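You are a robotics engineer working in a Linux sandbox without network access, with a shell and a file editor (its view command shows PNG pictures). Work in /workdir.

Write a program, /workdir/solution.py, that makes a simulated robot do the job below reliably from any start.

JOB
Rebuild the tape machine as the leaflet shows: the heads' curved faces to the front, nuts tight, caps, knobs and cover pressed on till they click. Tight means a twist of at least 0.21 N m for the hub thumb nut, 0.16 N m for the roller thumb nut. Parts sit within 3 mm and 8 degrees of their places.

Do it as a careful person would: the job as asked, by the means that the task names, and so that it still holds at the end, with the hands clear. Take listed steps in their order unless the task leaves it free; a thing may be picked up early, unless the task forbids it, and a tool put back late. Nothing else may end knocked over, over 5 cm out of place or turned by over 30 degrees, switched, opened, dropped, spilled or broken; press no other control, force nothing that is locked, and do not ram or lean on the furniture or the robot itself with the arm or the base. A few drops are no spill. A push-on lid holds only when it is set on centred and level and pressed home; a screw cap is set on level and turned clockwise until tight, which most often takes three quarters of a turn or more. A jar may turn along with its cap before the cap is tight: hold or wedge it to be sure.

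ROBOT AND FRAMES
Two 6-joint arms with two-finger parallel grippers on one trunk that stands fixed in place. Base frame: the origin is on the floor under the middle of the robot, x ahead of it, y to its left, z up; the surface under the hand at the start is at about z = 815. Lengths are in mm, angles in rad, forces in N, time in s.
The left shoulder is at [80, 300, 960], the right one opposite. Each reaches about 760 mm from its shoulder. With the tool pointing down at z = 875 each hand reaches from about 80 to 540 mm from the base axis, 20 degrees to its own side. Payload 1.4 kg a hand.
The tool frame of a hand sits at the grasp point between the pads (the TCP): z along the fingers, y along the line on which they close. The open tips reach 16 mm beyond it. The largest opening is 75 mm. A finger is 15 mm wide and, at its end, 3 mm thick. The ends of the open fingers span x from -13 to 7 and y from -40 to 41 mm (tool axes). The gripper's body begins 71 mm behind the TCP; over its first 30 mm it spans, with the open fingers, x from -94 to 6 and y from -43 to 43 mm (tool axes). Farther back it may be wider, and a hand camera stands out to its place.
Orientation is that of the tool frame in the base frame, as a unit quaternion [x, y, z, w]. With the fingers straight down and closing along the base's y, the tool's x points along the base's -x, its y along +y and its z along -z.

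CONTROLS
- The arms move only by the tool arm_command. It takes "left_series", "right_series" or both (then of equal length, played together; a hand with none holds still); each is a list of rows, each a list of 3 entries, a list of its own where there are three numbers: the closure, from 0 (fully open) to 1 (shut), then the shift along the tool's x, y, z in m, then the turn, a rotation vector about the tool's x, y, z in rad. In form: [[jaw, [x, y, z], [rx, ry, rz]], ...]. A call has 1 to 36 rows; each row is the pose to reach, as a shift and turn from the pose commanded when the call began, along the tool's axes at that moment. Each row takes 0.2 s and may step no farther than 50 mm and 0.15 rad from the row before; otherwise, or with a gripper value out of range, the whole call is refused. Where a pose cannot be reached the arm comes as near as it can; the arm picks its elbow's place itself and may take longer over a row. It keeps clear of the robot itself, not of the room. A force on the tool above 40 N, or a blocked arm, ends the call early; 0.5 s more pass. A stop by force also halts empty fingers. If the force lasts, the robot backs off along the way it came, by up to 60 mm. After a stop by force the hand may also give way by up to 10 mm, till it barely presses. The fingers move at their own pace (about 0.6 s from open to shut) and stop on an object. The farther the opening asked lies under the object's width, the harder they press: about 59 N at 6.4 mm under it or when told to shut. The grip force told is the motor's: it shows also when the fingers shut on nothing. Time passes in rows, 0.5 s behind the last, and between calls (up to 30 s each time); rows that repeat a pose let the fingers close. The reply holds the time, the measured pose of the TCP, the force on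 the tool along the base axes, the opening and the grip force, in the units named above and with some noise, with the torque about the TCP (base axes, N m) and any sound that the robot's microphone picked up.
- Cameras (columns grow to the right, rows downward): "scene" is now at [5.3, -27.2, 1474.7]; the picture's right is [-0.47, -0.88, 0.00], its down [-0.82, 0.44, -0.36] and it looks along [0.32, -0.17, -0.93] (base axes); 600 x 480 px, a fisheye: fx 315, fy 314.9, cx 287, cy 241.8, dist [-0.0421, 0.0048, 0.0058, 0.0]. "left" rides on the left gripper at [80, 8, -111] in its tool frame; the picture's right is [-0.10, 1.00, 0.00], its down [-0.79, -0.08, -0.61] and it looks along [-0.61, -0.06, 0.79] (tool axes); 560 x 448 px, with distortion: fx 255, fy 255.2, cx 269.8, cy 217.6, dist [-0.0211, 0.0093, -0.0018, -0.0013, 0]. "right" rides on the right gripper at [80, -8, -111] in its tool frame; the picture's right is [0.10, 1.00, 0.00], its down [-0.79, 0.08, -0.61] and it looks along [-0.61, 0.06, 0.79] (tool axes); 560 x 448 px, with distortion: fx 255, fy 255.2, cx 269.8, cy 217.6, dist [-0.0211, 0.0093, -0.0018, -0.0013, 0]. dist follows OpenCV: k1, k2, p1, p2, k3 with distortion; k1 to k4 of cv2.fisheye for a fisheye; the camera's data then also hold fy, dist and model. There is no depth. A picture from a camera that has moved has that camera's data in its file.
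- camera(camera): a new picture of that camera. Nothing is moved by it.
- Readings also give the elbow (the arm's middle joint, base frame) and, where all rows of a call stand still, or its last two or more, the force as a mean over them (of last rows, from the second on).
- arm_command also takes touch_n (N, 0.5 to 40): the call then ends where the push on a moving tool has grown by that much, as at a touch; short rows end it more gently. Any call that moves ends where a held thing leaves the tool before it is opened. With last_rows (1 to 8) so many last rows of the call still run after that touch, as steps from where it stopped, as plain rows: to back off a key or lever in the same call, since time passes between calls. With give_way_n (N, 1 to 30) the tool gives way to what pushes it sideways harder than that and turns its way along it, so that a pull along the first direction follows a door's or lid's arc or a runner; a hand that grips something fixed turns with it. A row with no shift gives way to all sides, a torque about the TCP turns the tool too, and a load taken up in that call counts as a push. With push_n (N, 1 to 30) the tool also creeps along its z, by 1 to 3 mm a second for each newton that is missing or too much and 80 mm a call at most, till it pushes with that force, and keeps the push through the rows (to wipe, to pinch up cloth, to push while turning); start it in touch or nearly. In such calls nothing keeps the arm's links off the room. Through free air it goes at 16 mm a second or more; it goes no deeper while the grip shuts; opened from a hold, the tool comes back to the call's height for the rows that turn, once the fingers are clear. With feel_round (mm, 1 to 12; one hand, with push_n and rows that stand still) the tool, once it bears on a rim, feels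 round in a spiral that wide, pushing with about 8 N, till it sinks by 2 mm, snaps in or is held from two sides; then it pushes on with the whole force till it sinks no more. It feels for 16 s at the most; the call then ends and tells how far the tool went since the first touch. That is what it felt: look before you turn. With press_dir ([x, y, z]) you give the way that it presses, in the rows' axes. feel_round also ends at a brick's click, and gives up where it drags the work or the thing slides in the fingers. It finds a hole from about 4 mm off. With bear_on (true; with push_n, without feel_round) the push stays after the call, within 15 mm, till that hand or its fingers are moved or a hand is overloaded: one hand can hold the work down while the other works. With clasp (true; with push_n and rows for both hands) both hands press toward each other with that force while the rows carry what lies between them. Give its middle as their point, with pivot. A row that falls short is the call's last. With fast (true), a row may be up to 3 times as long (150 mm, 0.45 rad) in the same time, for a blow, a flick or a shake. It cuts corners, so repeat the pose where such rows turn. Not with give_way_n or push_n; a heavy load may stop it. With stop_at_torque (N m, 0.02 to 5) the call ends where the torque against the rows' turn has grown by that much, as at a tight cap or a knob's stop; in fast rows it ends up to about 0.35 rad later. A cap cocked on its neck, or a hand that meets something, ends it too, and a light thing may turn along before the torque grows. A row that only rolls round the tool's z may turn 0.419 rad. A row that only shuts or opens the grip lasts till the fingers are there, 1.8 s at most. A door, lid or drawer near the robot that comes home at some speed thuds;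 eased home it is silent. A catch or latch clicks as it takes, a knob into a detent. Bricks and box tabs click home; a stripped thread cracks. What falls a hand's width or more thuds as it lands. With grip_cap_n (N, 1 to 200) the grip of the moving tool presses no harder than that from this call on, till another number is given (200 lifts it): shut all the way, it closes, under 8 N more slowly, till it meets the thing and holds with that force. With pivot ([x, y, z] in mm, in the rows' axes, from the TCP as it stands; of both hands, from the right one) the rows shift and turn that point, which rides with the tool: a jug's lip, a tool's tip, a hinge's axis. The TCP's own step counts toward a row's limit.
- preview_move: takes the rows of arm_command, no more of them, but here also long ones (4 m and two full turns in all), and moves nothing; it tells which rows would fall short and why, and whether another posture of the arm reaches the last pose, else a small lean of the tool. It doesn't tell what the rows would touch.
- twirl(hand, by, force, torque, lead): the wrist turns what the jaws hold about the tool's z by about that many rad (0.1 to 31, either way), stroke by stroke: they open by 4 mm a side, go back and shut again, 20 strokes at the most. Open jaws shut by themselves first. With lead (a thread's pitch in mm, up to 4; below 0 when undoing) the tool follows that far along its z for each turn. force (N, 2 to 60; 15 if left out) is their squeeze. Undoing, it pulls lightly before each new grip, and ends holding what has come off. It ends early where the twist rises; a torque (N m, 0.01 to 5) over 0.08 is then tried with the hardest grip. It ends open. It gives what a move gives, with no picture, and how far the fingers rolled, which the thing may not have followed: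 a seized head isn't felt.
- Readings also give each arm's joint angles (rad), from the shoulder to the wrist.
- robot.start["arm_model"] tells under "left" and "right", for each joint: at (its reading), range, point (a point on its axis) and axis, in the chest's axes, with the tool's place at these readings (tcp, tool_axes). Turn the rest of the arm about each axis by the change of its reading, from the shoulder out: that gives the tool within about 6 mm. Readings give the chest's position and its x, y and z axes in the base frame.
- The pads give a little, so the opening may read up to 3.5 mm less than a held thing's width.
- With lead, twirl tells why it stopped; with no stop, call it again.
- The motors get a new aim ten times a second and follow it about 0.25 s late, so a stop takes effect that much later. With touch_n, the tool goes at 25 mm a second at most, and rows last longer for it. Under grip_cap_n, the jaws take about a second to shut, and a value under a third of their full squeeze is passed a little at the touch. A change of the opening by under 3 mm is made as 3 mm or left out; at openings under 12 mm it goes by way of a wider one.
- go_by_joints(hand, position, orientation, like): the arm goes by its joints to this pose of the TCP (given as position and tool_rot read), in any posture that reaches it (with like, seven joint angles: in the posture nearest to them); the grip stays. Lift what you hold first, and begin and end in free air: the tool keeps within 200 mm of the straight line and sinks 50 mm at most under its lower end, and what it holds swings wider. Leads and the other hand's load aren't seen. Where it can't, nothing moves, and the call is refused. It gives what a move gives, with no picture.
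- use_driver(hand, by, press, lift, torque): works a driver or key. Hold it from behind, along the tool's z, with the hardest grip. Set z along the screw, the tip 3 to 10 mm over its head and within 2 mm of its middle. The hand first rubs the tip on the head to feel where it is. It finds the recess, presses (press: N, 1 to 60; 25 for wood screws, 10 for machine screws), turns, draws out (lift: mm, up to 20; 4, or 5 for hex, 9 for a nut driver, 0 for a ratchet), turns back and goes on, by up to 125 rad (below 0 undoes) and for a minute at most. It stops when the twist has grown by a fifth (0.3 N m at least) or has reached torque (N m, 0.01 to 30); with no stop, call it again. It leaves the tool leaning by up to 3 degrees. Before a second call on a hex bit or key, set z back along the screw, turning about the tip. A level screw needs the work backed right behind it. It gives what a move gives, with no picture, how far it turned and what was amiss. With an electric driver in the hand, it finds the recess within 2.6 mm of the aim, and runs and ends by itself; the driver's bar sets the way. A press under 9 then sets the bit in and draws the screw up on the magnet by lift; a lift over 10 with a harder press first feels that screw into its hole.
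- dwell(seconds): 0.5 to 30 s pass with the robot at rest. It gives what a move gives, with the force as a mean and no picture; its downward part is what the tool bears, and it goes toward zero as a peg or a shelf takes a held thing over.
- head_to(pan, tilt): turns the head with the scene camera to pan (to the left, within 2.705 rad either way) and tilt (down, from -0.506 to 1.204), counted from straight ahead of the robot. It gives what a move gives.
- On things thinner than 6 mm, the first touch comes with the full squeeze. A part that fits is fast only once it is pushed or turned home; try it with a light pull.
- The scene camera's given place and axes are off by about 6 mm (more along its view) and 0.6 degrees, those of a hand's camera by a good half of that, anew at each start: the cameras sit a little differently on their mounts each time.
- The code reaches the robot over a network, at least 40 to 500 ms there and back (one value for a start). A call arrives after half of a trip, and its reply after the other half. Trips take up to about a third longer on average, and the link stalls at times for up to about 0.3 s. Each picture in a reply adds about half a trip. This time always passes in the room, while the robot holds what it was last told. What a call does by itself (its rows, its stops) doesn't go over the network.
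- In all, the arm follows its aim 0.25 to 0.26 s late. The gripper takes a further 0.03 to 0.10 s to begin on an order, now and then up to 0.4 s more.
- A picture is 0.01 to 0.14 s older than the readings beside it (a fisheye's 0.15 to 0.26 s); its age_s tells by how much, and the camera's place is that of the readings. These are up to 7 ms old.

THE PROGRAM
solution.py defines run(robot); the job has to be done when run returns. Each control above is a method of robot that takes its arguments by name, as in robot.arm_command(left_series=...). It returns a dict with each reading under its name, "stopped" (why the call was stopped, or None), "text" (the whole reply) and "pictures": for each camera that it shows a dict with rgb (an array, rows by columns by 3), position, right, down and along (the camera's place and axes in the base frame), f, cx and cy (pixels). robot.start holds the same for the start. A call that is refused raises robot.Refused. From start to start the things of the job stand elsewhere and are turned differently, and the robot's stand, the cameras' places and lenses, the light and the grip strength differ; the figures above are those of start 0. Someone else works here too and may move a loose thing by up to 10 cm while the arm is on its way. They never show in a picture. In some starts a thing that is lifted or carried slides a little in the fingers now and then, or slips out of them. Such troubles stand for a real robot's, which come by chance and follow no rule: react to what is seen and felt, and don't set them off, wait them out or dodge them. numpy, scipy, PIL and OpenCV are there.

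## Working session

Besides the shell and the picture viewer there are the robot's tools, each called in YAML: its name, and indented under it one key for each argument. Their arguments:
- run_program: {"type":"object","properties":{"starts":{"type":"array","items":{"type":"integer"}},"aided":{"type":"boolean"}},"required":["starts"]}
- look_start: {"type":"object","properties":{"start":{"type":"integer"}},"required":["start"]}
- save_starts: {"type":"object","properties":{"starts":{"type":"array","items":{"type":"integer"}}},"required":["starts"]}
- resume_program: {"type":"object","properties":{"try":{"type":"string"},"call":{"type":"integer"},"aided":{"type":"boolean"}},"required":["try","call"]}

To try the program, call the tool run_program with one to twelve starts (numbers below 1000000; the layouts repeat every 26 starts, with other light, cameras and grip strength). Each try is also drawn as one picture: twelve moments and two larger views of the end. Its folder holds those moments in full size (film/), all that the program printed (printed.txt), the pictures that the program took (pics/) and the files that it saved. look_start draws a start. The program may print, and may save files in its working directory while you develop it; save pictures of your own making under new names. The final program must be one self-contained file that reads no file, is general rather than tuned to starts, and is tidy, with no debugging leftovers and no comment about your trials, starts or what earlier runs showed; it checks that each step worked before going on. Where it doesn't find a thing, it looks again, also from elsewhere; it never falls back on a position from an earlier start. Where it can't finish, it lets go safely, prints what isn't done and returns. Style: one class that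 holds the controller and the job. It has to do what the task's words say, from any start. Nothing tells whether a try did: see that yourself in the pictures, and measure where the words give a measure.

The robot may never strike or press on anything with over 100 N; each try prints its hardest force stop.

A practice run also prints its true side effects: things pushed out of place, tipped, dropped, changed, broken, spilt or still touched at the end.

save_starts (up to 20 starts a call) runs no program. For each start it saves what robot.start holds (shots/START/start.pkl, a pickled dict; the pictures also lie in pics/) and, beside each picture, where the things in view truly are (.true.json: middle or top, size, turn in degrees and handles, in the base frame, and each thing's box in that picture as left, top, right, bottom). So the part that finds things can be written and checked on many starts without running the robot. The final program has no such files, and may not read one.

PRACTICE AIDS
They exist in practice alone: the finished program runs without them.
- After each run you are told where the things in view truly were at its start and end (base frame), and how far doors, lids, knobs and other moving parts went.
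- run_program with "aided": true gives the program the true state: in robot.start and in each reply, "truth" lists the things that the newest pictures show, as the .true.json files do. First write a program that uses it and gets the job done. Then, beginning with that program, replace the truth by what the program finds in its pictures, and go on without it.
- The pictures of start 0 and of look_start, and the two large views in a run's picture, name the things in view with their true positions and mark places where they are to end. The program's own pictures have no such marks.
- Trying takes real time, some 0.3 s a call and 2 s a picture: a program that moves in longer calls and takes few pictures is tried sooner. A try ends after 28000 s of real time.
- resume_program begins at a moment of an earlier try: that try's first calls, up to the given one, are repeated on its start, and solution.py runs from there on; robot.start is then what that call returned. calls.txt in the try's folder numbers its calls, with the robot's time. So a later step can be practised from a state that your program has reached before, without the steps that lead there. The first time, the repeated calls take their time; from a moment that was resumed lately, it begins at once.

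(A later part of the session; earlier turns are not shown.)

run_program:
  starts: [1012,1013,1014,1015,1016,1017,1018,1019,1020,1021,1023,1025]
  aided: true

```text
start 1012: the program ran to its end; ended at 2604 s after 1074 calls; force stops 0; side effects: none; picture: runs/050_start1012/film.png
truly, at the start (base frame, mm): reel table middle [621.0, 22.0, 747.0], turned 164.0 degrees; hub adaptor middle [425.0, 277.0, 753.0], turned 155.0 degrees; guide roller middle [293.0, 245.0, 750.0], turned 167.0 degrees; reel table middle [535.0, -670.0, 747.0], turned -131.0 degrees; hub adaptor middle [280.0, -679.0, 753.0], turned -105.0 degrees; guide roller middle [585.0, -476.0, 750.0], turned 72.0 degrees; erase head middle [397.0, 74.0, 751.0], turned -91.0 degrees; record head middle [248.0, 34.0, 751.0], turned -59.0 degrees; playback head middle [340.0, -7.0, 751.0], turned -99.0 degrees; capstan sleeve middle [526.0, 183.0, 752.0], turned 96.0 degrees; pinch roller middle [559.0, -577.0, 750.0], turned 47.0 degrees; hub thumb nut middle [538.0, 4.0, 748.0], turned -106.0 degrees; roller cap middle [323.0, 139.0, 747.0], turned -51.0 degrees; level knob middle [489.0, 113.0, 750.0], turned -114.0 degrees; hub thumb nut middle [525.0, -500.0, 748.0], turned -68.0 degrees; roller cap middle [428.0, -623.0, 747.0], turned 73.0 degrees
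truly, at the end (base frame, mm): reel table middle [621.0, 22.0, 747.0], turned 164.0 degrees; hub adaptor middle [425.0, 277.0, 753.0], turned 155.0 degrees; guide roller middle [293.0, 245.0, 750.0], turned 167.0 degrees; reel table middle [535.0, -670.0, 747.0], turned -131.0 degrees; hub adaptor middle [280.0, -679.0, 753.0], turned -105.0 degrees; guide roller middle [585.0, -476.0, 750.0], turned 72.0 degrees; erase head middle [383.0, -194.0, 831.0], turned -89.0 degrees; record head middle [382.0, -228.0, 831.0], turned -90.0 degrees; playback head middle [382.0, -263.0, 831.0], turned -90.0 degrees; pinch roller middle [359.0, -322.0, 825.0], turned 77.0 degrees; hub thumb nut middle [538.0, 4.0, 748.0], turned -106.0 degrees; roller cap middle [323.0, 139.0, 747.0], turned -51.0 degrees; level knob middle [489.0, 113.0, 750.0], turned -114.0 degrees; hub thumb nut middle [525.0, -500.0, 748.0], turned -68.0 degrees; roller cap middle [428.0, -623.0, 747.0], turned 73.0 degrees; level knob middle [471.0, -521.0, 750.0], turned 50.0 degrees

start 1013: the program ran to its end; ended at 1858 s after 669 calls; force stops 0; side effects: none; picture: runs/050_start1013/film.png
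truly, at the start (base frame, mm): reel table middle [529.0, 603.0, 747.0], turned 18.0 degrees; hub adaptor middle [548.0, 348.0, 753.0], turned 19.0 degrees; guide roller middle [428.0, 414.0, 750.0], turned -126.0 degrees; reel table middle [544.0, -129.0, 747.0], turned -85.0 degrees; hub adaptor middle [601.0, -337.0, 753.0], turned 65.0 degrees; guide roller middle [379.0, -370.0, 750.0], turned -46.0 degrees; erase head middle [357.0, 489.0, 751.0], turned -57.0 degrees; record head middle [245.0, 438.0, 751.0], turned 150.0 degrees; playback head middle [415.0, 338.0, 751.0], turned -76.0 degrees; capstan sleeve middle [193.0, 264.0, 752.0], turned 79.0 degrees; pinch roller middle [233.0, 137.0, 750.0], turned -156.0 degrees; hub thumb nut middle [366.0, 375.0, 748.0], turned -107.0 degrees; roller cap middle [487.0, 485.0, 747.0], turned -92.0 degrees; level knob middle [425.0, 550.0, 750.0], turned -76.0 degrees; hub thumb nut middle [410.0, -179.0, 748.0], turned -105.0 degrees; roller cap middle [490.0, -264.0, 747.0], turned -49.0 degrees
truly, at the end (base frame, mm): reel table middle [430.0, 237.0, 822.0], turned -26.0 degrees; hub adaptor middle [430.0, 237.0, 842.0], turned -35.0 degrees; guide roller middle [330.0, 276.0, 825.0], turned -149.0 degrees; reel table middle [430.0, 7.0, 822.0], turned -78.0 degrees; hub adaptor middle [430.0, 7.0, 842.0], turned 110.0 degrees; guide roller middle [330.0, -33.0, 825.0], turned 6.0 degrees; capstan sleeve middle [347.0, 34.0, 827.0], turned -25.0 degrees; pinch roller middle [309.0, 28.0, 825.0], turned -42.0 degrees; hub thumb nut middle [430.0, 237.0, 863.0], turned -163.0 degrees; roller cap middle [330.0, 277.0, 843.0], turned -138.0 degrees; level knob middle [277.0, 247.0, 827.0], turned -120.0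 degrees; hub thumb nut middle [430.0, 7.0, 863.0], turned -93.0 degrees; roller cap middle [330.0, -33.0, 843.0], turned -12.0 degrees; level knob middle [277.0, 192.0, 827.0], turned -82.0 degrees; head cover middle [335.0, 122.0, 832.0], turned 90.0 degrees; roller thumb nut middle [309.0, 28.0, 843.0], turned 84.0 degrees

start 1014: the program ran to its end; ended at 1372 s after 468 calls; force stops 0; side effects: none; picture: runs/050_start1014/film.png
truly, at the start (base frame, mm): reel table middle [605.0, 68.0, 747.0], turned -28.0 degrees; hub adaptor middle [612.0, -172.0, 753.0], turned 7.0 degrees; guide roller middle [621.0, 226.0, 750.0], turned 146.0 degrees; reel table middle [520.0, -666.0, 747.0], turned 110.0 degrees; guide roller middle [509.0, -557.0, 750.0], turned 87.0 degrees; erase head middle [471.0, 115.0, 751.0], turned -110.0 degrees; record head middle [407.0, 95.0, 751.0], turned -17.0 degrees; playback head middle [255.0, -28.0, 751.0], turned 125.0 degrees; capstan sleeve middle [319.0, 255.0, 752.0], turned 105.0 degrees; pinch roller middle [590.0, -507.0, 750.0], turned 29.0 degrees; hub thumb nut middle [418.0, 0.0, 748.0], turned -101.0 degrees; roller cap middle [520.0, 131.0, 747.0], turned -78.0 degrees; level knob middle [468.0, 68.0, 750.0], turned -52.0 degrees; hub thumb nut middle [461.0, -453.0, 748.0], turned -87.0 degrees; roller cap middle [409.0, -516.0, 747.0], turned -104.0 degrees; level knob middle [307.0, -665.0, 750.0], turned -101.0 degrees
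truly, at the end (base frame, mm): reel table middle [480.0, -113.0, 822.0], turned -50.0 degrees; hub adaptor middle [480.0, -113.0, 842.0], turned -8.0 degrees; guide roller middle [380.0, -73.0, 825.0], turned 108.0 degrees; reel table middle [480.0, -343.0, 822.0], turned 140.0 degrees; hub adaptor middle [480.0, -343.0, 842.0], turned 26.0 degrees; guide roller middle [380.0, -383.0, 825.0], turned 101.0 degrees; erase head middle [382.0, -194.0, 831.0], turned -89.0 degrees; pinch roller middle [359.0, -322.0, 825.0], turned 43.0 degrees; hub thumb nut middle [480.0, -113.0, 863.0], turned 71.0 degrees; roller cap middle [380.0, -73.0, 843.0], turned -109.0 degrees; level knob middle [327.0, -103.0, 827.0], turned -74.0 degrees; hub thumb nut middle [480.0, -343.0, 863.0], turned -103.0 degrees; roller cap middle [380.0, -383.0, 843.0], turned -82.0 degrees; level knob middle [327.0, -158.0, 827.0], turned -10.0 degrees; head cover middle [385.0, -228.0, 832.0], turned 90.0 degrees; roller thumb nut middle [359.0, -322.0, 843.0], turned -3.0 degrees
truly, parts that move: tape machine deck rewind key slides from 0 (shut) to 2 (open) mm: -0 at the start, -0 to -0 on the way, -0 at the end; tape machine deck record key slides from 0 (shut) to 2 (open) mm: -0 at the start, -0 to -0 on the way, -0 at the end

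start 1015: the program ran to its end; ended at 1546 s after 587 calls; force stops 1, the hardest at 40 N; side effects: none; picture: runs/050_start1015/film.png
truly, at the start (base frame, mm): reel table middle [314.0, 97.0, 747.0], turned 26.0 degrees; hub adaptor middle [698.0, 139.0, 753.0], turned -23.0 degrees; guide roller middle [342.0, -13.0, 750.0], turned -95.0 degrees; reel table middle [654.0, -186.0, 747.0], turned -106.0 degrees; hub adaptor middle [655.0, -320.0, 753.0], turned -74.0 degrees; guide roller middle [329.0, -713.0, 750.0], turned -53.0 degrees; erase head middle [414.0, 71.0, 751.0], turned -78.0 degrees; record head middle [300.0, -80.0, 751.0], turned -91.0 degrees; playback head middle [542.0, -44.0, 751.0], turned -84.0 degrees; capstan sleeve middle [533.0, 237.0, 752.0], turned 85.0 degrees; pinch roller middle [429.0, -526.0, 750.0], turned -41.0 degrees; hub thumb nut middle [418.0, -56.0, 748.0], turned -118.0 degrees; roller cap middle [521.0, 141.0, 747.0], turned -51.0 degrees; level knob middle [448.0, 167.0, 750.0], turned -7.0 degrees; hub thumb nut middle [616.0, -487.0, 748.0], turned -78.0 degrees; level knob middle [346.0, -655.0, 750.0], turned 81.0 degrees
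truly, at the end (base frame, mm): reel table middle [530.0, -163.0, 822.0], turned -20.0 degrees; hub adaptor middle [529.0, -163.0, 842.0], turned -68.0 degrees; guide roller middle [430.0, -123.0, 825.0], turned -118.0 degrees; reel table middle [530.0, -393.0, 822.0], turned -100.0 degrees; hub adaptor middle [530.0, -393.0, 842.0], turned -90.0 degrees; guide roller middle [429.0, -433.0, 825.0], turned -31.0 degrees; erase head middle [432.0, -244.0, 831.0], turned -90.0 degrees; pinch roller middle [409.0, -372.0, 825.0], turned 64.0 degrees; hub thumb nut middle [530.0, -393.0, 863.0], turned -124.0 degrees; roller cap middle [430.0, -123.0, 843.0], turned -81.0 degrees; level knob middle [377.0, -153.0, 827.0], turned -36.0 degrees; hub thumb nut middle [530.0, -163.0, 863.0], turned -28.0 degrees; roller cap middle [430.0, -433.0, 843.0], turned 176.0 degrees; level knob middle [377.0, -208.0, 827.0], turned 156.0 degrees; head cover middle [435.0, -278.0, 832.0], turned -90.0 degrees; roller thumb nut middle [409.0, -372.0, 843.0], turned -52.0 degrees
truly, parts that move: tape machine deck rewind key slides from 0 (shut) to 2 (open) mm: -0 at the start, -0 to -0 on the way, -0 at the end

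start 1016: the program ran to its end; ended at 1549 s after 555 calls; force stops 1, the hardest at 40 N; side effects: none; picture: runs/050_start1016/film.png
truly, at the start (base frame, mm): reel table middle [512.0, -80.0, 747.0], turned 25.0 degrees; hub adaptor middle [409.0, 302.0, 753.0], turned 154.0 degrees; guide roller middle [184.0, 133.0, 750.0], turned 154.0 degrees; reel table middle [513.0, -222.0, 747.0], turned 64.0 degrees; hub adaptor middle [439.0, -400.0, 753.0], turned 98.0 degrees; guide roller middle [520.0, -556.0, 750.0], turned 4.0 degrees; erase head middle [206.0, 190.0, 751.0], turned -122.0 degrees; record head middle [261.0, 203.0, 751.0], turned -64.0 degrees; playback head middle [294.0, 93.0, 751.0], turned -122.0 degrees; capstan sleeve middle [169.0, 14.0, 752.0], turned -9.0 degrees; pinch roller middle [273.0, -637.0, 750.0], turned -13.0 degrees; hub thumb nut middle [415.0, 149.0, 748.0], turned -79.0 degrees; roller cap middle [281.0, 298.0, 747.0], turned -102.0 degrees; level knob middle [193.0, 236.0, 750.0], turned 103.0 degrees; hub thumb nut middle [296.0, -446.0, 748.0], turned -86.0 degrees; roller cap middle [381.0, -536.0, 747.0], turned -86.0 degrees
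truly, at the end (base frame, mm): reel table middle [380.0, -13.0, 822.0], turned 77.0 degrees; hub adaptor middle [380.0, -13.0, 842.0], turned 108.0 degrees; guide roller middle [280.0, 27.0, 825.0], turned 103.0 degrees; reel table middle [380.0, -243.0, 822.0], turned 76.0 degrees; hub adaptor middle [380.0, -243.0, 842.0], turned 127.0 degrees; guide roller middle [280.0, -283.0, 825.0], turned 42.0 degrees; capstan sleeve middle [297.0, -216.0, 827.0], turned 27.0 degrees; pinch roller middle [259.0, -222.0, 825.0], turned 68.0 degrees; hub thumb nut middle [380.0, -13.0, 863.0], turned -107.0 degrees; roller cap middle [280.0, 27.0, 843.0], turned -157.0 degrees; level knob middle [227.0, -3.0, 827.0], turned 97.0 degrees; hub thumb nut middle [380.0, -243.0, 863.0], turned -43.0 degrees; roller cap middle [280.0, -283.0, 843.0], turned -41.0 degrees; level knob middle [227.0, -58.0, 827.0], turned -22.0 degrees; head cover middle [285.0, -128.0, 832.0], turned 90.0 degrees; roller thumb nut middle [259.0, -222.0, 843.0], turned -170.0 degrees

start 1017: the program ran to its end; ended at 1716 s after 595 calls; force stops 0; side effects: none; picture: runs/050_start1017/film.png
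truly, at the start (base frame, mm): reel table middle [501.0, 514.0, 747.0], turned 3.0 degrees; hub adaptor middle [662.0, 263.0, 753.0], turned 119.0 degrees; guide roller middle [618.0, 490.0, 750.0], turned -142.0 degrees; hub adaptor middle [455.0, -236.0, 753.0], turned -22.0 degrees; guide roller middle [381.0, -121.0, 750.0], turned 100.0 degrees; erase head middle [358.0, 209.0, 751.0], turned -57.0 degrees; record head middle [378.0, 150.0, 751.0], turned 162.0 degrees; playback head middle [420.0, 251.0, 751.0], turned -92.0 degrees; capstan sleeve middle [553.0, 390.0, 752.0], turned -72.0 degrees; pinch roller middle [378.0, -17.0, 750.0], turned 10.0 degrees; hub thumb nut middle [497.0, 326.0, 748.0], turned -59.0 degrees; roller cap middle [553.0, 303.0, 747.0], turned 7.0 degrees; level knob middle [457.0, 391.0, 750.0], turned -93.0 degrees; roller cap middle [619.0, -451.0, 747.0], turned -90.0 degrees; level knob middle [563.0, -277.0, 750.0], turned -76.0 degrees; head cover middle [373.0, -310.0, 757.0], turned -92.0 degrees
truly, at the end (base frame, mm): reel table middle [580.0, 137.0, 822.0], turned -39.0 degrees; hub adaptor middle [580.0, 136.0, 842.0], turned 135.0 degrees; guide roller middle [481.0, 177.0, 825.0], turned 173.0 degrees; reel table middle [580.0, -93.0, 822.0], turned 133.0 degrees; hub adaptor middle [580.0, -93.0, 842.0], turned -15.0 degrees; guide roller middle [480.0, -134.0, 825.0], turned 122.0 degrees; capstan sleeve middle [497.0, -66.0, 827.0], turned -57.0 degrees; pinch roller middle [458.0, -72.0, 825.0], turned 150.0 degrees; hub thumb nut middle [580.0, 137.0, 863.0], turned -93.0 degrees; roller cap middle [480.0, 177.0, 843.0], turned -11.0 degrees; level knob middle [427.0, 147.0, 827.0], turned -127.0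 degrees; hub thumb nut middle [580.0, -93.0, 863.0], turned -61.0 degrees; roller cap middle [480.0, -133.0, 843.0], turned -52.0 degrees; level knob middle [427.0, 92.0, 827.0], turned 139.0 degrees; head cover middle [485.0, 22.0, 832.0], turned -90.0 degrees; roller thumb nut middle [459.0, -72.0, 843.0], turned -51.0 degrees

start 1018: the program ran to its end; ended at 1354 s after 537 calls; force stops 0; side effects: none; picture: runs/050_start1018/film.png
truly, at the start (base frame, mm): reel table middle [722.0, 329.0, 747.0], turned -82.0 degrees; hub adaptor middle [618.0, 500.0, 753.0], turned 119.0 degrees; guide roller middle [314.0, 125.0, 750.0], turned -7.0 degrees; reel table middle [583.0, -178.0, 747.0], turned -176.0 degrees; hub adaptor middle [509.0, -289.0, 753.0], turned 66.0 degrees; guide roller middle [300.0, -32.0, 750.0], turned 100.0 degrees; erase head middle [435.0, 377.0, 751.0], turned -74.0 degrees; record head middle [309.0, 350.0, 751.0], turned -115.0 degrees; playback head middle [413.0, 324.0, 751.0], turned -112.0 degrees; capstan sleeve middle [597.0, 340.0, 752.0], turned 1.0 degrees; pinch roller middle [638.0, -286.0, 750.0], turned -150.0 degrees; hub thumb nut middle [535.0, 347.0, 748.0], turned 39.0 degrees; roller cap middle [355.0, 400.0, 747.0], turned -22.0 degrees; level knob middle [375.0, 444.0, 750.0], turned -69.0 degrees; hub thumb nut middle [385.0, -145.0, 748.0], turned -121.0 degrees; roller cap middle [390.0, -347.0, 747.0], turned 151.0 degrees
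truly, at the end (base frame, mm): reel table middle [530.0, 187.0, 822.0], turned -82.0 degrees; hub adaptor middle [530.0, 186.0, 842.0], turned 86.0 degrees; guide roller middle [430.0, 227.0, 825.0], turned -179.0 degrees; reel table middle [530.0, -43.0, 822.0], turned 146.0 degrees; hub adaptor middle [530.0, -43.0, 842.0], turned 96.0 degrees; guide roller middle [430.0, -83.0, 825.0], turned -6.0 degrees; capstan sleeve middle [447.0, -16.0, 827.0], turned -22.0 degrees; pinch roller middle [409.0, -22.0, 825.0], turned -105.0 degrees; hub thumb nut middle [530.0, 187.0, 863.0], turned 7.0 degrees; roller cap middle [430.0, 227.0, 843.0], turned -52.0 degrees; level knob middle [377.0, 197.0, 827.0], turned -106.0 degrees; hub thumb nut middle [530.0, -43.0, 863.0], turned -127.0 degrees; roller cap middle [430.0, -83.0, 843.0], turned -171.0 degrees; level knob middle [377.0, 142.0, 827.0], turned -14.0 degrees; head cover middle [435.0, 72.0, 832.0], turned -90.0 degrees; roller thumb nut middle [409.0, -22.0, 843.0], turned -53.0 degrees

start 1019: the program ran to its end; ended at 1908 s after 632 calls; force stops 0; side effects: none; picture: runs/050_start1019/film.png
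truly, at the start (base frame, mm): reel table middle [568.0, 401.0, 747.0], turned -30.0 degrees; hub adaptor middle [268.0, 631.0, 753.0], turned 153.0 degrees; guide roller middle [471.0, 645.0, 750.0], turned -2.0 degrees; reel table middle [548.0, -230.0, 747.0], turned 47.0 degrees; hub adaptor middle [270.0, 50.0, 753.0], turned 11.0 degrees; erase head middle [358.0, 484.0, 751.0], turned -103.0 degrees; record head middle [246.0, 303.0, 751.0], turned -150.0 degrees; playback head middle [308.0, 390.0, 751.0], turned -105.0 degrees; capstan sleeve middle [290.0, 560.0, 752.0], turned -124.0 degrees; pinch roller middle [446.0, -302.0, 750.0], turned 168.0 degrees; hub thumb nut middle [456.0, 393.0, 748.0], turned -100.0 degrees; roller cap middle [544.0, 481.0, 747.0], turned -94.0 degrees; level knob middle [422.0, 544.0, 750.0], turned -30.0 degrees; hub thumb nut middle [515.0, -105.0, 748.0], turned -83.0 degrees; roller cap middle [445.0, -228.0, 747.0], turned 136.0 degrees; level knob middle [370.0, -246.0, 750.0], turned -73.0 degrees
truly, at the end (base frame, mm): reel table middle [480.0, 287.0, 822.0], turned -61.0 degrees; hub adaptor middle [480.0, 287.0, 842.0], turned 30.0 degrees; guide roller middle [380.0, 327.0, 825.0], turned -38.0 degrees; reel table middle [480.0, 57.0, 822.0], turned 84.0 degrees; hub adaptor middle [480.0, 57.0, 842.0], turned 33.0 degrees; guide roller middle [380.0, 17.0, 825.0], turned -76.0 degrees; capstan sleeve middle [397.0, 84.0, 827.0], turned -161.0 degrees; pinch roller middle [359.0, 78.0, 825.0], turned -139.0 degrees; hub thumb nut middle [480.0, 287.0, 863.0], turned 75.0 degrees; roller cap middle [380.0, 327.0, 843.0], turned -108.0 degrees; level knob middle [327.0, 297.0, 827.0], turned -68.0 degrees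; hub thumb nut middle [480.0, 57.0, 863.0], turned -68.0 degrees; roller cap middle [380.0, 17.0, 843.0], turned 165.0 degrees; level knob middle [327.0, 242.0, 827.0], turned -17.0 degrees; head cover middle [385.0, 172.0, 832.0], turned 90.0 degrees; roller thumb nut middle [359.0, 78.0, 843.0], turned -90.0 degrees

start 1020: the program ran to its end; ended at 1298 s after 493 calls; force stops 0; side effects: none; picture: runs/050_start1020/film.png
truly, at the start (base frame, mm): reel table middle [382.0, 550.0, 747.0], turned 102.0 degrees; hub adaptor middle [491.0, 333.0, 753.0], turned 11.0 degrees; guide roller middle [473.0, 419.0, 750.0], turned 137.0 degrees; reel table middle [227.0, -393.0, 747.0], turned -157.0 degrees; hub adaptor middle [582.0, -369.0, 753.0], turned -22.0 degrees; guide roller middle [562.0, -289.0, 750.0], turned 170.0 degrees; erase head middle [252.0, 345.0, 751.0], turned -102.0 degrees; record head middle [222.0, 195.0, 751.0], turned -98.0 degrees; playback head middle [250.0, 265.0, 751.0], turned -75.0 degrees; capstan sleeve middle [528.0, 270.0, 752.0], turned 118.0 degrees; pinch roller middle [245.0, -488.0, 750.0], turned -66.0 degrees; hub thumb nut middle [337.0, 254.0, 748.0], turned -69.0 degrees; roller cap middle [419.0, 325.0, 747.0], turned 8.0 degrees; level knob middle [288.0, 422.0, 750.0], turned -66.0 degrees; hub thumb nut middle [288.0, -238.0, 748.0], turned -2.0 degrees; roller cap middle [301.0, -339.0, 747.0], turned -101.0 degrees
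truly, at the end (base frame, mm): reel table middle [430.0, 137.0, 822.0], turned 35.0 degrees; hub adaptor middle [430.0, 137.0, 842.0], turned -18.0 degrees; guide roller middle [330.0, 176.0, 825.0], turned 92.0 degrees; reel table middle [430.0, -93.0, 822.0], turned -165.0 degrees; hub adaptor middle [430.0, -93.0, 842.0], turned 15.0 degrees; guide roller middle [330.0, -134.0, 825.0], turned -162.0 degrees; erase head middle [332.0, 56.0, 831.0], turned -89.0 degrees; pinch roller middle [309.0, -72.0, 825.0], turned 17.0 degrees; hub thumb nut middle [430.0, 137.0, 863.0], turned 141.0 degrees; roller cap middle [330.0, 177.0, 843.0], turned -23.0 degrees; level knob middle [277.0, 147.0, 827.0], turned -134.0 degrees; hub thumb nut middle [430.0, -93.0, 863.0], turned 22.0 degrees; roller cap middle [330.0, -133.0, 843.0], turned -64.0 degrees; level knob middle [277.0, 92.0, 827.0], turned 99.0 degrees; head cover middle [335.0, 22.0, 832.0], turned 90.0 degrees; roller thumb nut middle [309.0, -72.0, 843.0], turned -66.0 degrees

start 1021: the program ran to its end; ended at 1427 s after 568 calls; force stops 0; side effects: none; picture: runs/050_start1021/film.png
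truly, at the start (base frame, mm): reel table middle [413.0, 434.0, 747.0], turned -91.0 degrees; hub adaptor middle [345.0, 336.0, 753.0], turned 177.0 degrees; guide roller middle [532.0, 297.0, 750.0], turned -1.0 degrees; reel table middle [668.0, -305.0, 747.0], turned -50.0 degrees; hub adaptor middle [672.0, -218.0, 753.0], turned 98.0 degrees; guide roller middle [326.0, -65.0, 750.0], turned 94.0 degrees; erase head middle [435.0, 286.0, 751.0], turned -165.0 degrees; record head middle [379.0, 274.0, 751.0], turned -56.0 degrees; playback head middle [302.0, 107.0, 751.0], turned -121.0 degrees; capstan sleeve middle [554.0, 449.0, 752.0], turned -89.0 degrees; pinch roller middle [475.0, -543.0, 750.0], turned -11.0 degrees; hub thumb nut middle [568.0, 246.0, 748.0], turned -162.0 degrees; roller cap middle [616.0, 352.0, 747.0], turned -83.0 degrees; level knob middle [503.0, 250.0, 750.0], turned -67.0 degrees; hub thumb nut middle [419.0, -255.0, 748.0], turned -68.0 degrees; roller cap middle [342.0, -489.0, 747.0], turned -128.0 degrees
truly, at the end (base frame, mm): reel table middle [530.0, 87.0, 822.0], turned -133.0 degrees; hub adaptor middle [530.0, 87.0, 842.0], turned 146.0 degrees; guide roller middle [430.0, 127.0, 825.0], turned -31.0 degrees; reel table middle [530.0, -143.0, 822.0], turned -26.0 degrees; hub adaptor middle [530.0, -143.0, 842.0], turned 105.0 degrees; guide roller middle [430.0, -184.0, 825.0], turned -150.0 degrees; erase head middle [433.0, 6.0, 831.0], turned -90.0 degrees; pinch roller middle [409.0, -122.0, 825.0], turned 49.0 degrees; hub thumb nut middle [530.0, 87.0, 863.0], turned 169.0 degrees; roller cap middle [430.0, 127.0, 843.0], turned -122.0 degrees; level knob middle [377.0, 97.0, 827.0], turned -98.0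 degrees; hub thumb nut middle [530.0, -143.0, 863.0], turned 114.0 degrees; roller cap middle [430.0, -183.0, 843.0], turned 39.0 degrees; level knob middle [377.0, 42.0, 827.0], turned -56.0 degrees; head cover middle [435.0, -28.0, 832.0], turned 90.0 degrees; roller thumb nut middle [409.0, -122.0, 843.0], turned 128.0 degrees

start 1023: the program ran to its end; ended at 1944 s after 753 calls; force stops 0; side effects: none; picture: runs/050_start1023/film.png
truly, at the start (base frame, mm): reel table middle [492.0, 503.0, 747.0], turned -26.0 degrees; hub adaptor middle [634.0, 248.0, 753.0], turned 143.0 degrees; hub adaptor middle [420.0, -561.0, 753.0], turned 176.0 degrees; guide roller middle [729.0, -244.0, 750.0], turned 28.0 degrees; erase head middle [533.0, 321.0, 751.0], turned 77.0 degrees; record head middle [379.0, 218.0, 751.0], turned -71.0 degrees; playback head middle [446.0, 206.0, 751.0], turned -69.0 degrees; capstan sleeve middle [366.0, 136.0, 752.0], turned -43.0 degrees; pinch roller middle [581.0, -488.0, 750.0], turned -163.0 degrees; hub thumb nut middle [433.0, 273.0, 748.0], turned 122.0 degrees; roller cap middle [633.0, 373.0, 747.0], turned -165.0 degrees; level knob middle [385.0, 363.0, 750.0], turned -148.0 degrees; hub thumb nut middle [471.0, -270.0, 748.0], turned 29.0 degrees; roller cap middle [540.0, -350.0, 747.0], turned 90.0 degrees; level knob middle [461.0, -407.0, 750.0], turned -70.0 degrees; head cover middle [397.0, -384.0, 757.0], turned -90.0 degrees
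truly, at the end (base frame, mm): reel table middle [580.0, 87.0, 822.0], turned -70.0 degrees; hub adaptor middle [580.0, 87.0, 842.0], turned 129.0 degrees; guide roller middle [480.0, 127.0, 825.0], turned -142.0 degrees; reel table middle [580.0, -143.0, 822.0], turned 68.0 degrees; hub adaptor middle [580.0, -143.0, 842.0], turned -130.0 degrees; guide roller middle [480.0, -183.0, 825.0], turned 40.0 degrees; capstan sleeve middle [497.0, -116.0, 827.0], turned -28.0 degrees; pinch roller middle [459.0, -122.0, 825.0], turned -126.0 degrees; hub thumb nut middle [580.0, 87.0, 863.0], turned 99.0 degrees; roller cap middle [480.0, 127.0, 843.0], turned 166.0 degrees; level knob middle [427.0, 97.0, 827.0], turned 174.0 degrees; hub thumb nut middle [580.0, -143.0, 863.0], turned -18.0 degrees; roller cap middle [480.0, -183.0, 843.0], turned 114.0 degrees; level knob middle [427.0, 42.0, 827.0], turned -10.0 degrees; head cover middle [485.0, -28.0, 832.0], turned -90.0 degrees; roller thumb nut middle [459.0, -122.0, 843.0], turned 9.0 degrees
truly, parts that move: tape machine deck rewind key slides from 0 (shut) to 2 (open) mm: -0 at the start, -0 to -0 on the way, -0 at the end; tape machine deck stop key slides from 0 (shut) to 2 (open) mm: -0 at the start, -0 to -0 on the way, -0 at the end

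start 1025: the program ran to its end; ended at 2028 s after 710 calls; force stops 0; side effects: none; picture: runs/050_start1025/film.png
truly, at the start (base frame, mm): reel table middle [609.0, 82.0, 747.0], turned -127.0 degrees; hub adaptor middle [507.0, 495.0, 753.0], turned 86.0 degrees; reel table middle [565.0, -336.0, 747.0], turned -137.0 degrees; hub adaptor middle [525.0, -466.0, 753.0], turned 99.0 degrees; guide roller middle [394.0, -468.0, 750.0], turned 0.0 degrees; erase head middle [305.0, 238.0, 751.0], turned -79.0 degrees; record head middle [394.0, 335.0, 751.0], turned -41.0 degrees; playback head middle [238.0, 250.0, 751.0], turned -89.0 degrees; capstan sleeve middle [329.0, 380.0, 752.0], turned 131.0 degrees; pinch roller middle [599.0, -34.0, 750.0], turned 171.0 degrees; hub thumb nut middle [360.0, 253.0, 748.0], turned -102.0 degrees; roller cap middle [517.0, 382.0, 747.0], turned -116.0 degrees; level knob middle [349.0, 302.0, 750.0], turned -85.0 degrees; hub thumb nut middle [420.0, -243.0, 748.0], turned -75.0 degrees; roller cap middle [377.0, -383.0, 747.0], turned 165.0 degrees; level knob middle [424.0, -311.0, 750.0], turned 104.0 degrees
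truly, at the end (base frame, mm): reel table middle [480.0, 137.0, 822.0], turned -131.0 degrees; hub adaptor middle [480.0, 136.0, 842.0], turned -12.0 degrees; guide roller middle [381.0, 177.0, 825.0], turned 167.0 degrees; reel table middle [480.0, -93.0, 822.0], turned -111.0 degrees; hub adaptor middle [480.0, -94.0, 842.0], turned 146.0 degrees; guide roller middle [380.0, -133.0, 825.0], turned 52.0 degrees; capstan sleeve middle [397.0, -66.0, 827.0], turned 90.0 degrees; pinch roller middle [359.0, -72.0, 825.0], turned 128.0 degrees; hub thumb nut middle [480.0, 137.0, 863.0], turned 74.0 degrees; roller cap middle [380.0, 177.0, 843.0], turned -146.0 degrees; level knob middle [327.0, 147.0, 827.0], turned -114.0 degrees; hub thumb nut middle [480.0, -93.0, 863.0], turned -66.0 degrees; roller cap middle [380.0, -133.0, 843.0], turned -158.0 degrees; level knob middle [327.0, 92.0, 827.0], turned 158.0 degrees; head cover middle [385.0, 22.0, 832.0], turned 90.0 degrees; roller thumb nut middle [359.0, -72.0, 843.0], turned 20.0 degrees
```

```bash
cd /workdir/dev; ls; cat f.sh k.sh; wc -l src/*; ls ../runs | tail -30
```

```text
a.txt
aid.py
aid_old.py
att.pkl
att0.pkl
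att1.pkl
b.txt
build.py
c.py
cache
cam.py
det.py
det0.pkl
det1.pkl
det_newa.pkl
det_newb.pkl
det_olda.pkl
det_oldb.pkl
e1.py
e10.py
e11.py
e12.py
e13.py
e14.py
e2.py
e3.py
e4.py
e5.py
e6.py
e7.py
e8.py
e9.py
ec.py
ed.py
f.sh
fake.py
fallen.pkl
final_034.py
final_038.py
final_040.py
final_045.py
fk
g.sh
guardfit.pkl
guards.pkl
h.sh
harness.py
k.sh
kin.py
layouts.pkl
lib.py
m.png
m1.png
m_a.png
m_b.png
mont.py
o.sh
ov.py
p.py
pecks.pkl
show.py
simplan.py
src
src_023
src_024
src_025
src_026
src_027
src_028
src_029
src_029b
src_030
src_031
src_033
src_034
src_036
src_037
src_038
src_040
src_045
src_049
src_v1
t1.py
t10.py
t100.py
t101.py
t102.py
t103.py
t104.py
t105.py
t106.py
t107.py
t108.py
t109.py
t11.py
t110.py
t111.py
t112.py
t113.py
t114.py
t115.py
t116.py
t117.py
t118.py
t119.py
t12.py
t120.py
t121.py
t122.py
t123.py
t124.py
t125.py
t13.py
t14.py
t15.py
t16.py
t17.py
t18.py
t19.py
t2.py
t20.py
t21.py
t22.py
t23.py
t24.py
t25.py
t26.py
t27.py
t28.py
t3.py
t30.py
t31.py
t32.py
t33.py
t34.py
t35.py
t36.py
t37.py
t38.py
t39.py
t4.py
t40.py
t41.py
t42.py
t43.py
t44.py
t45.py
t46.py
t47.py
t48.py
t49.py
t5.py
t50.py
t51.py
t52.py
t53.py
t54.py
t55.py
t56.py
t57.py
t58.py
t59.py
t6.py
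t60.py
t61.py
t62.py
t63.py
t7.py
t70.py
t71.py
t72.py
t73.py
t74.py
t75.py
t76.py
t77.py
t78.py
t79.py
t8.py
t80.py
t81.py
t82.py
t83.py
t84.py
t85.py
t86.py
t87.py
t88.py
t89.py
t9.py
t90.py
t91.py
t92.py
t93.py
t94.py
t95.py
t96.py
t97.py
t98.py
t99.py
tones.pkl
track.py
truth.py
views.py
world.py
#!/bin/bash
grep -v -E "${2:-settle|measure| down| grip}" $1 | sed -E 's/np.float64//g; s/array//g; s/([0-9]\.[0-9]{2})[0-9]+/\1/g; s/[()]//g; s/\[ /[/g; s/ \]/]/g' | tr -s ' ' | cut -c1-${3:-150}
# compact events of a log: k.sh RUN from-pattern lines
awk "/$2/{f=1} f" ../runs/$1/out.txt | grep -E "^==|TROUBLE|FAILED|examine|panel|changed|READY${4:-}" | sed "s/np.float64//g;s/array//g;s/capstan //;s/[()]//g;s/  */ /g;s/guide roller/GR/g" | cut -c1-${5:-110} | awk '{k=$0; gsub(/[0-9.]+/,"",k); if(k==p){n++; if(n>1) next} else n=0; p=k; print}' | head -${3:-30}
   150 src/10_head.py
   158 src/20_geom.py
   171 src/30_cam.py
   310 src/40_models.py
   260 src/45_find.py
   295 src/50_class.py
   247 src/55_see.py
   226 src/60_plan.py
   464 src/70_act.py
   244 src/75_rake.py
   155 src/80_job.py
  2680 total
045_start333
045_start334
045_start335
046_start334
047_start334
048_start334
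049_start1000
049_start1001
049_start1002
049_start1003
049_start1004
049_start1005
049_start1006
049_start1007
049_start1008
049_start1009
049_start1011
049_start334
050_start1012
050_start1013
050_start1014
050_start1015
050_start1016
050_start1017
050_start1018
050_start1019
050_start1020
050_start1021
050_start1023
050_start1025
```

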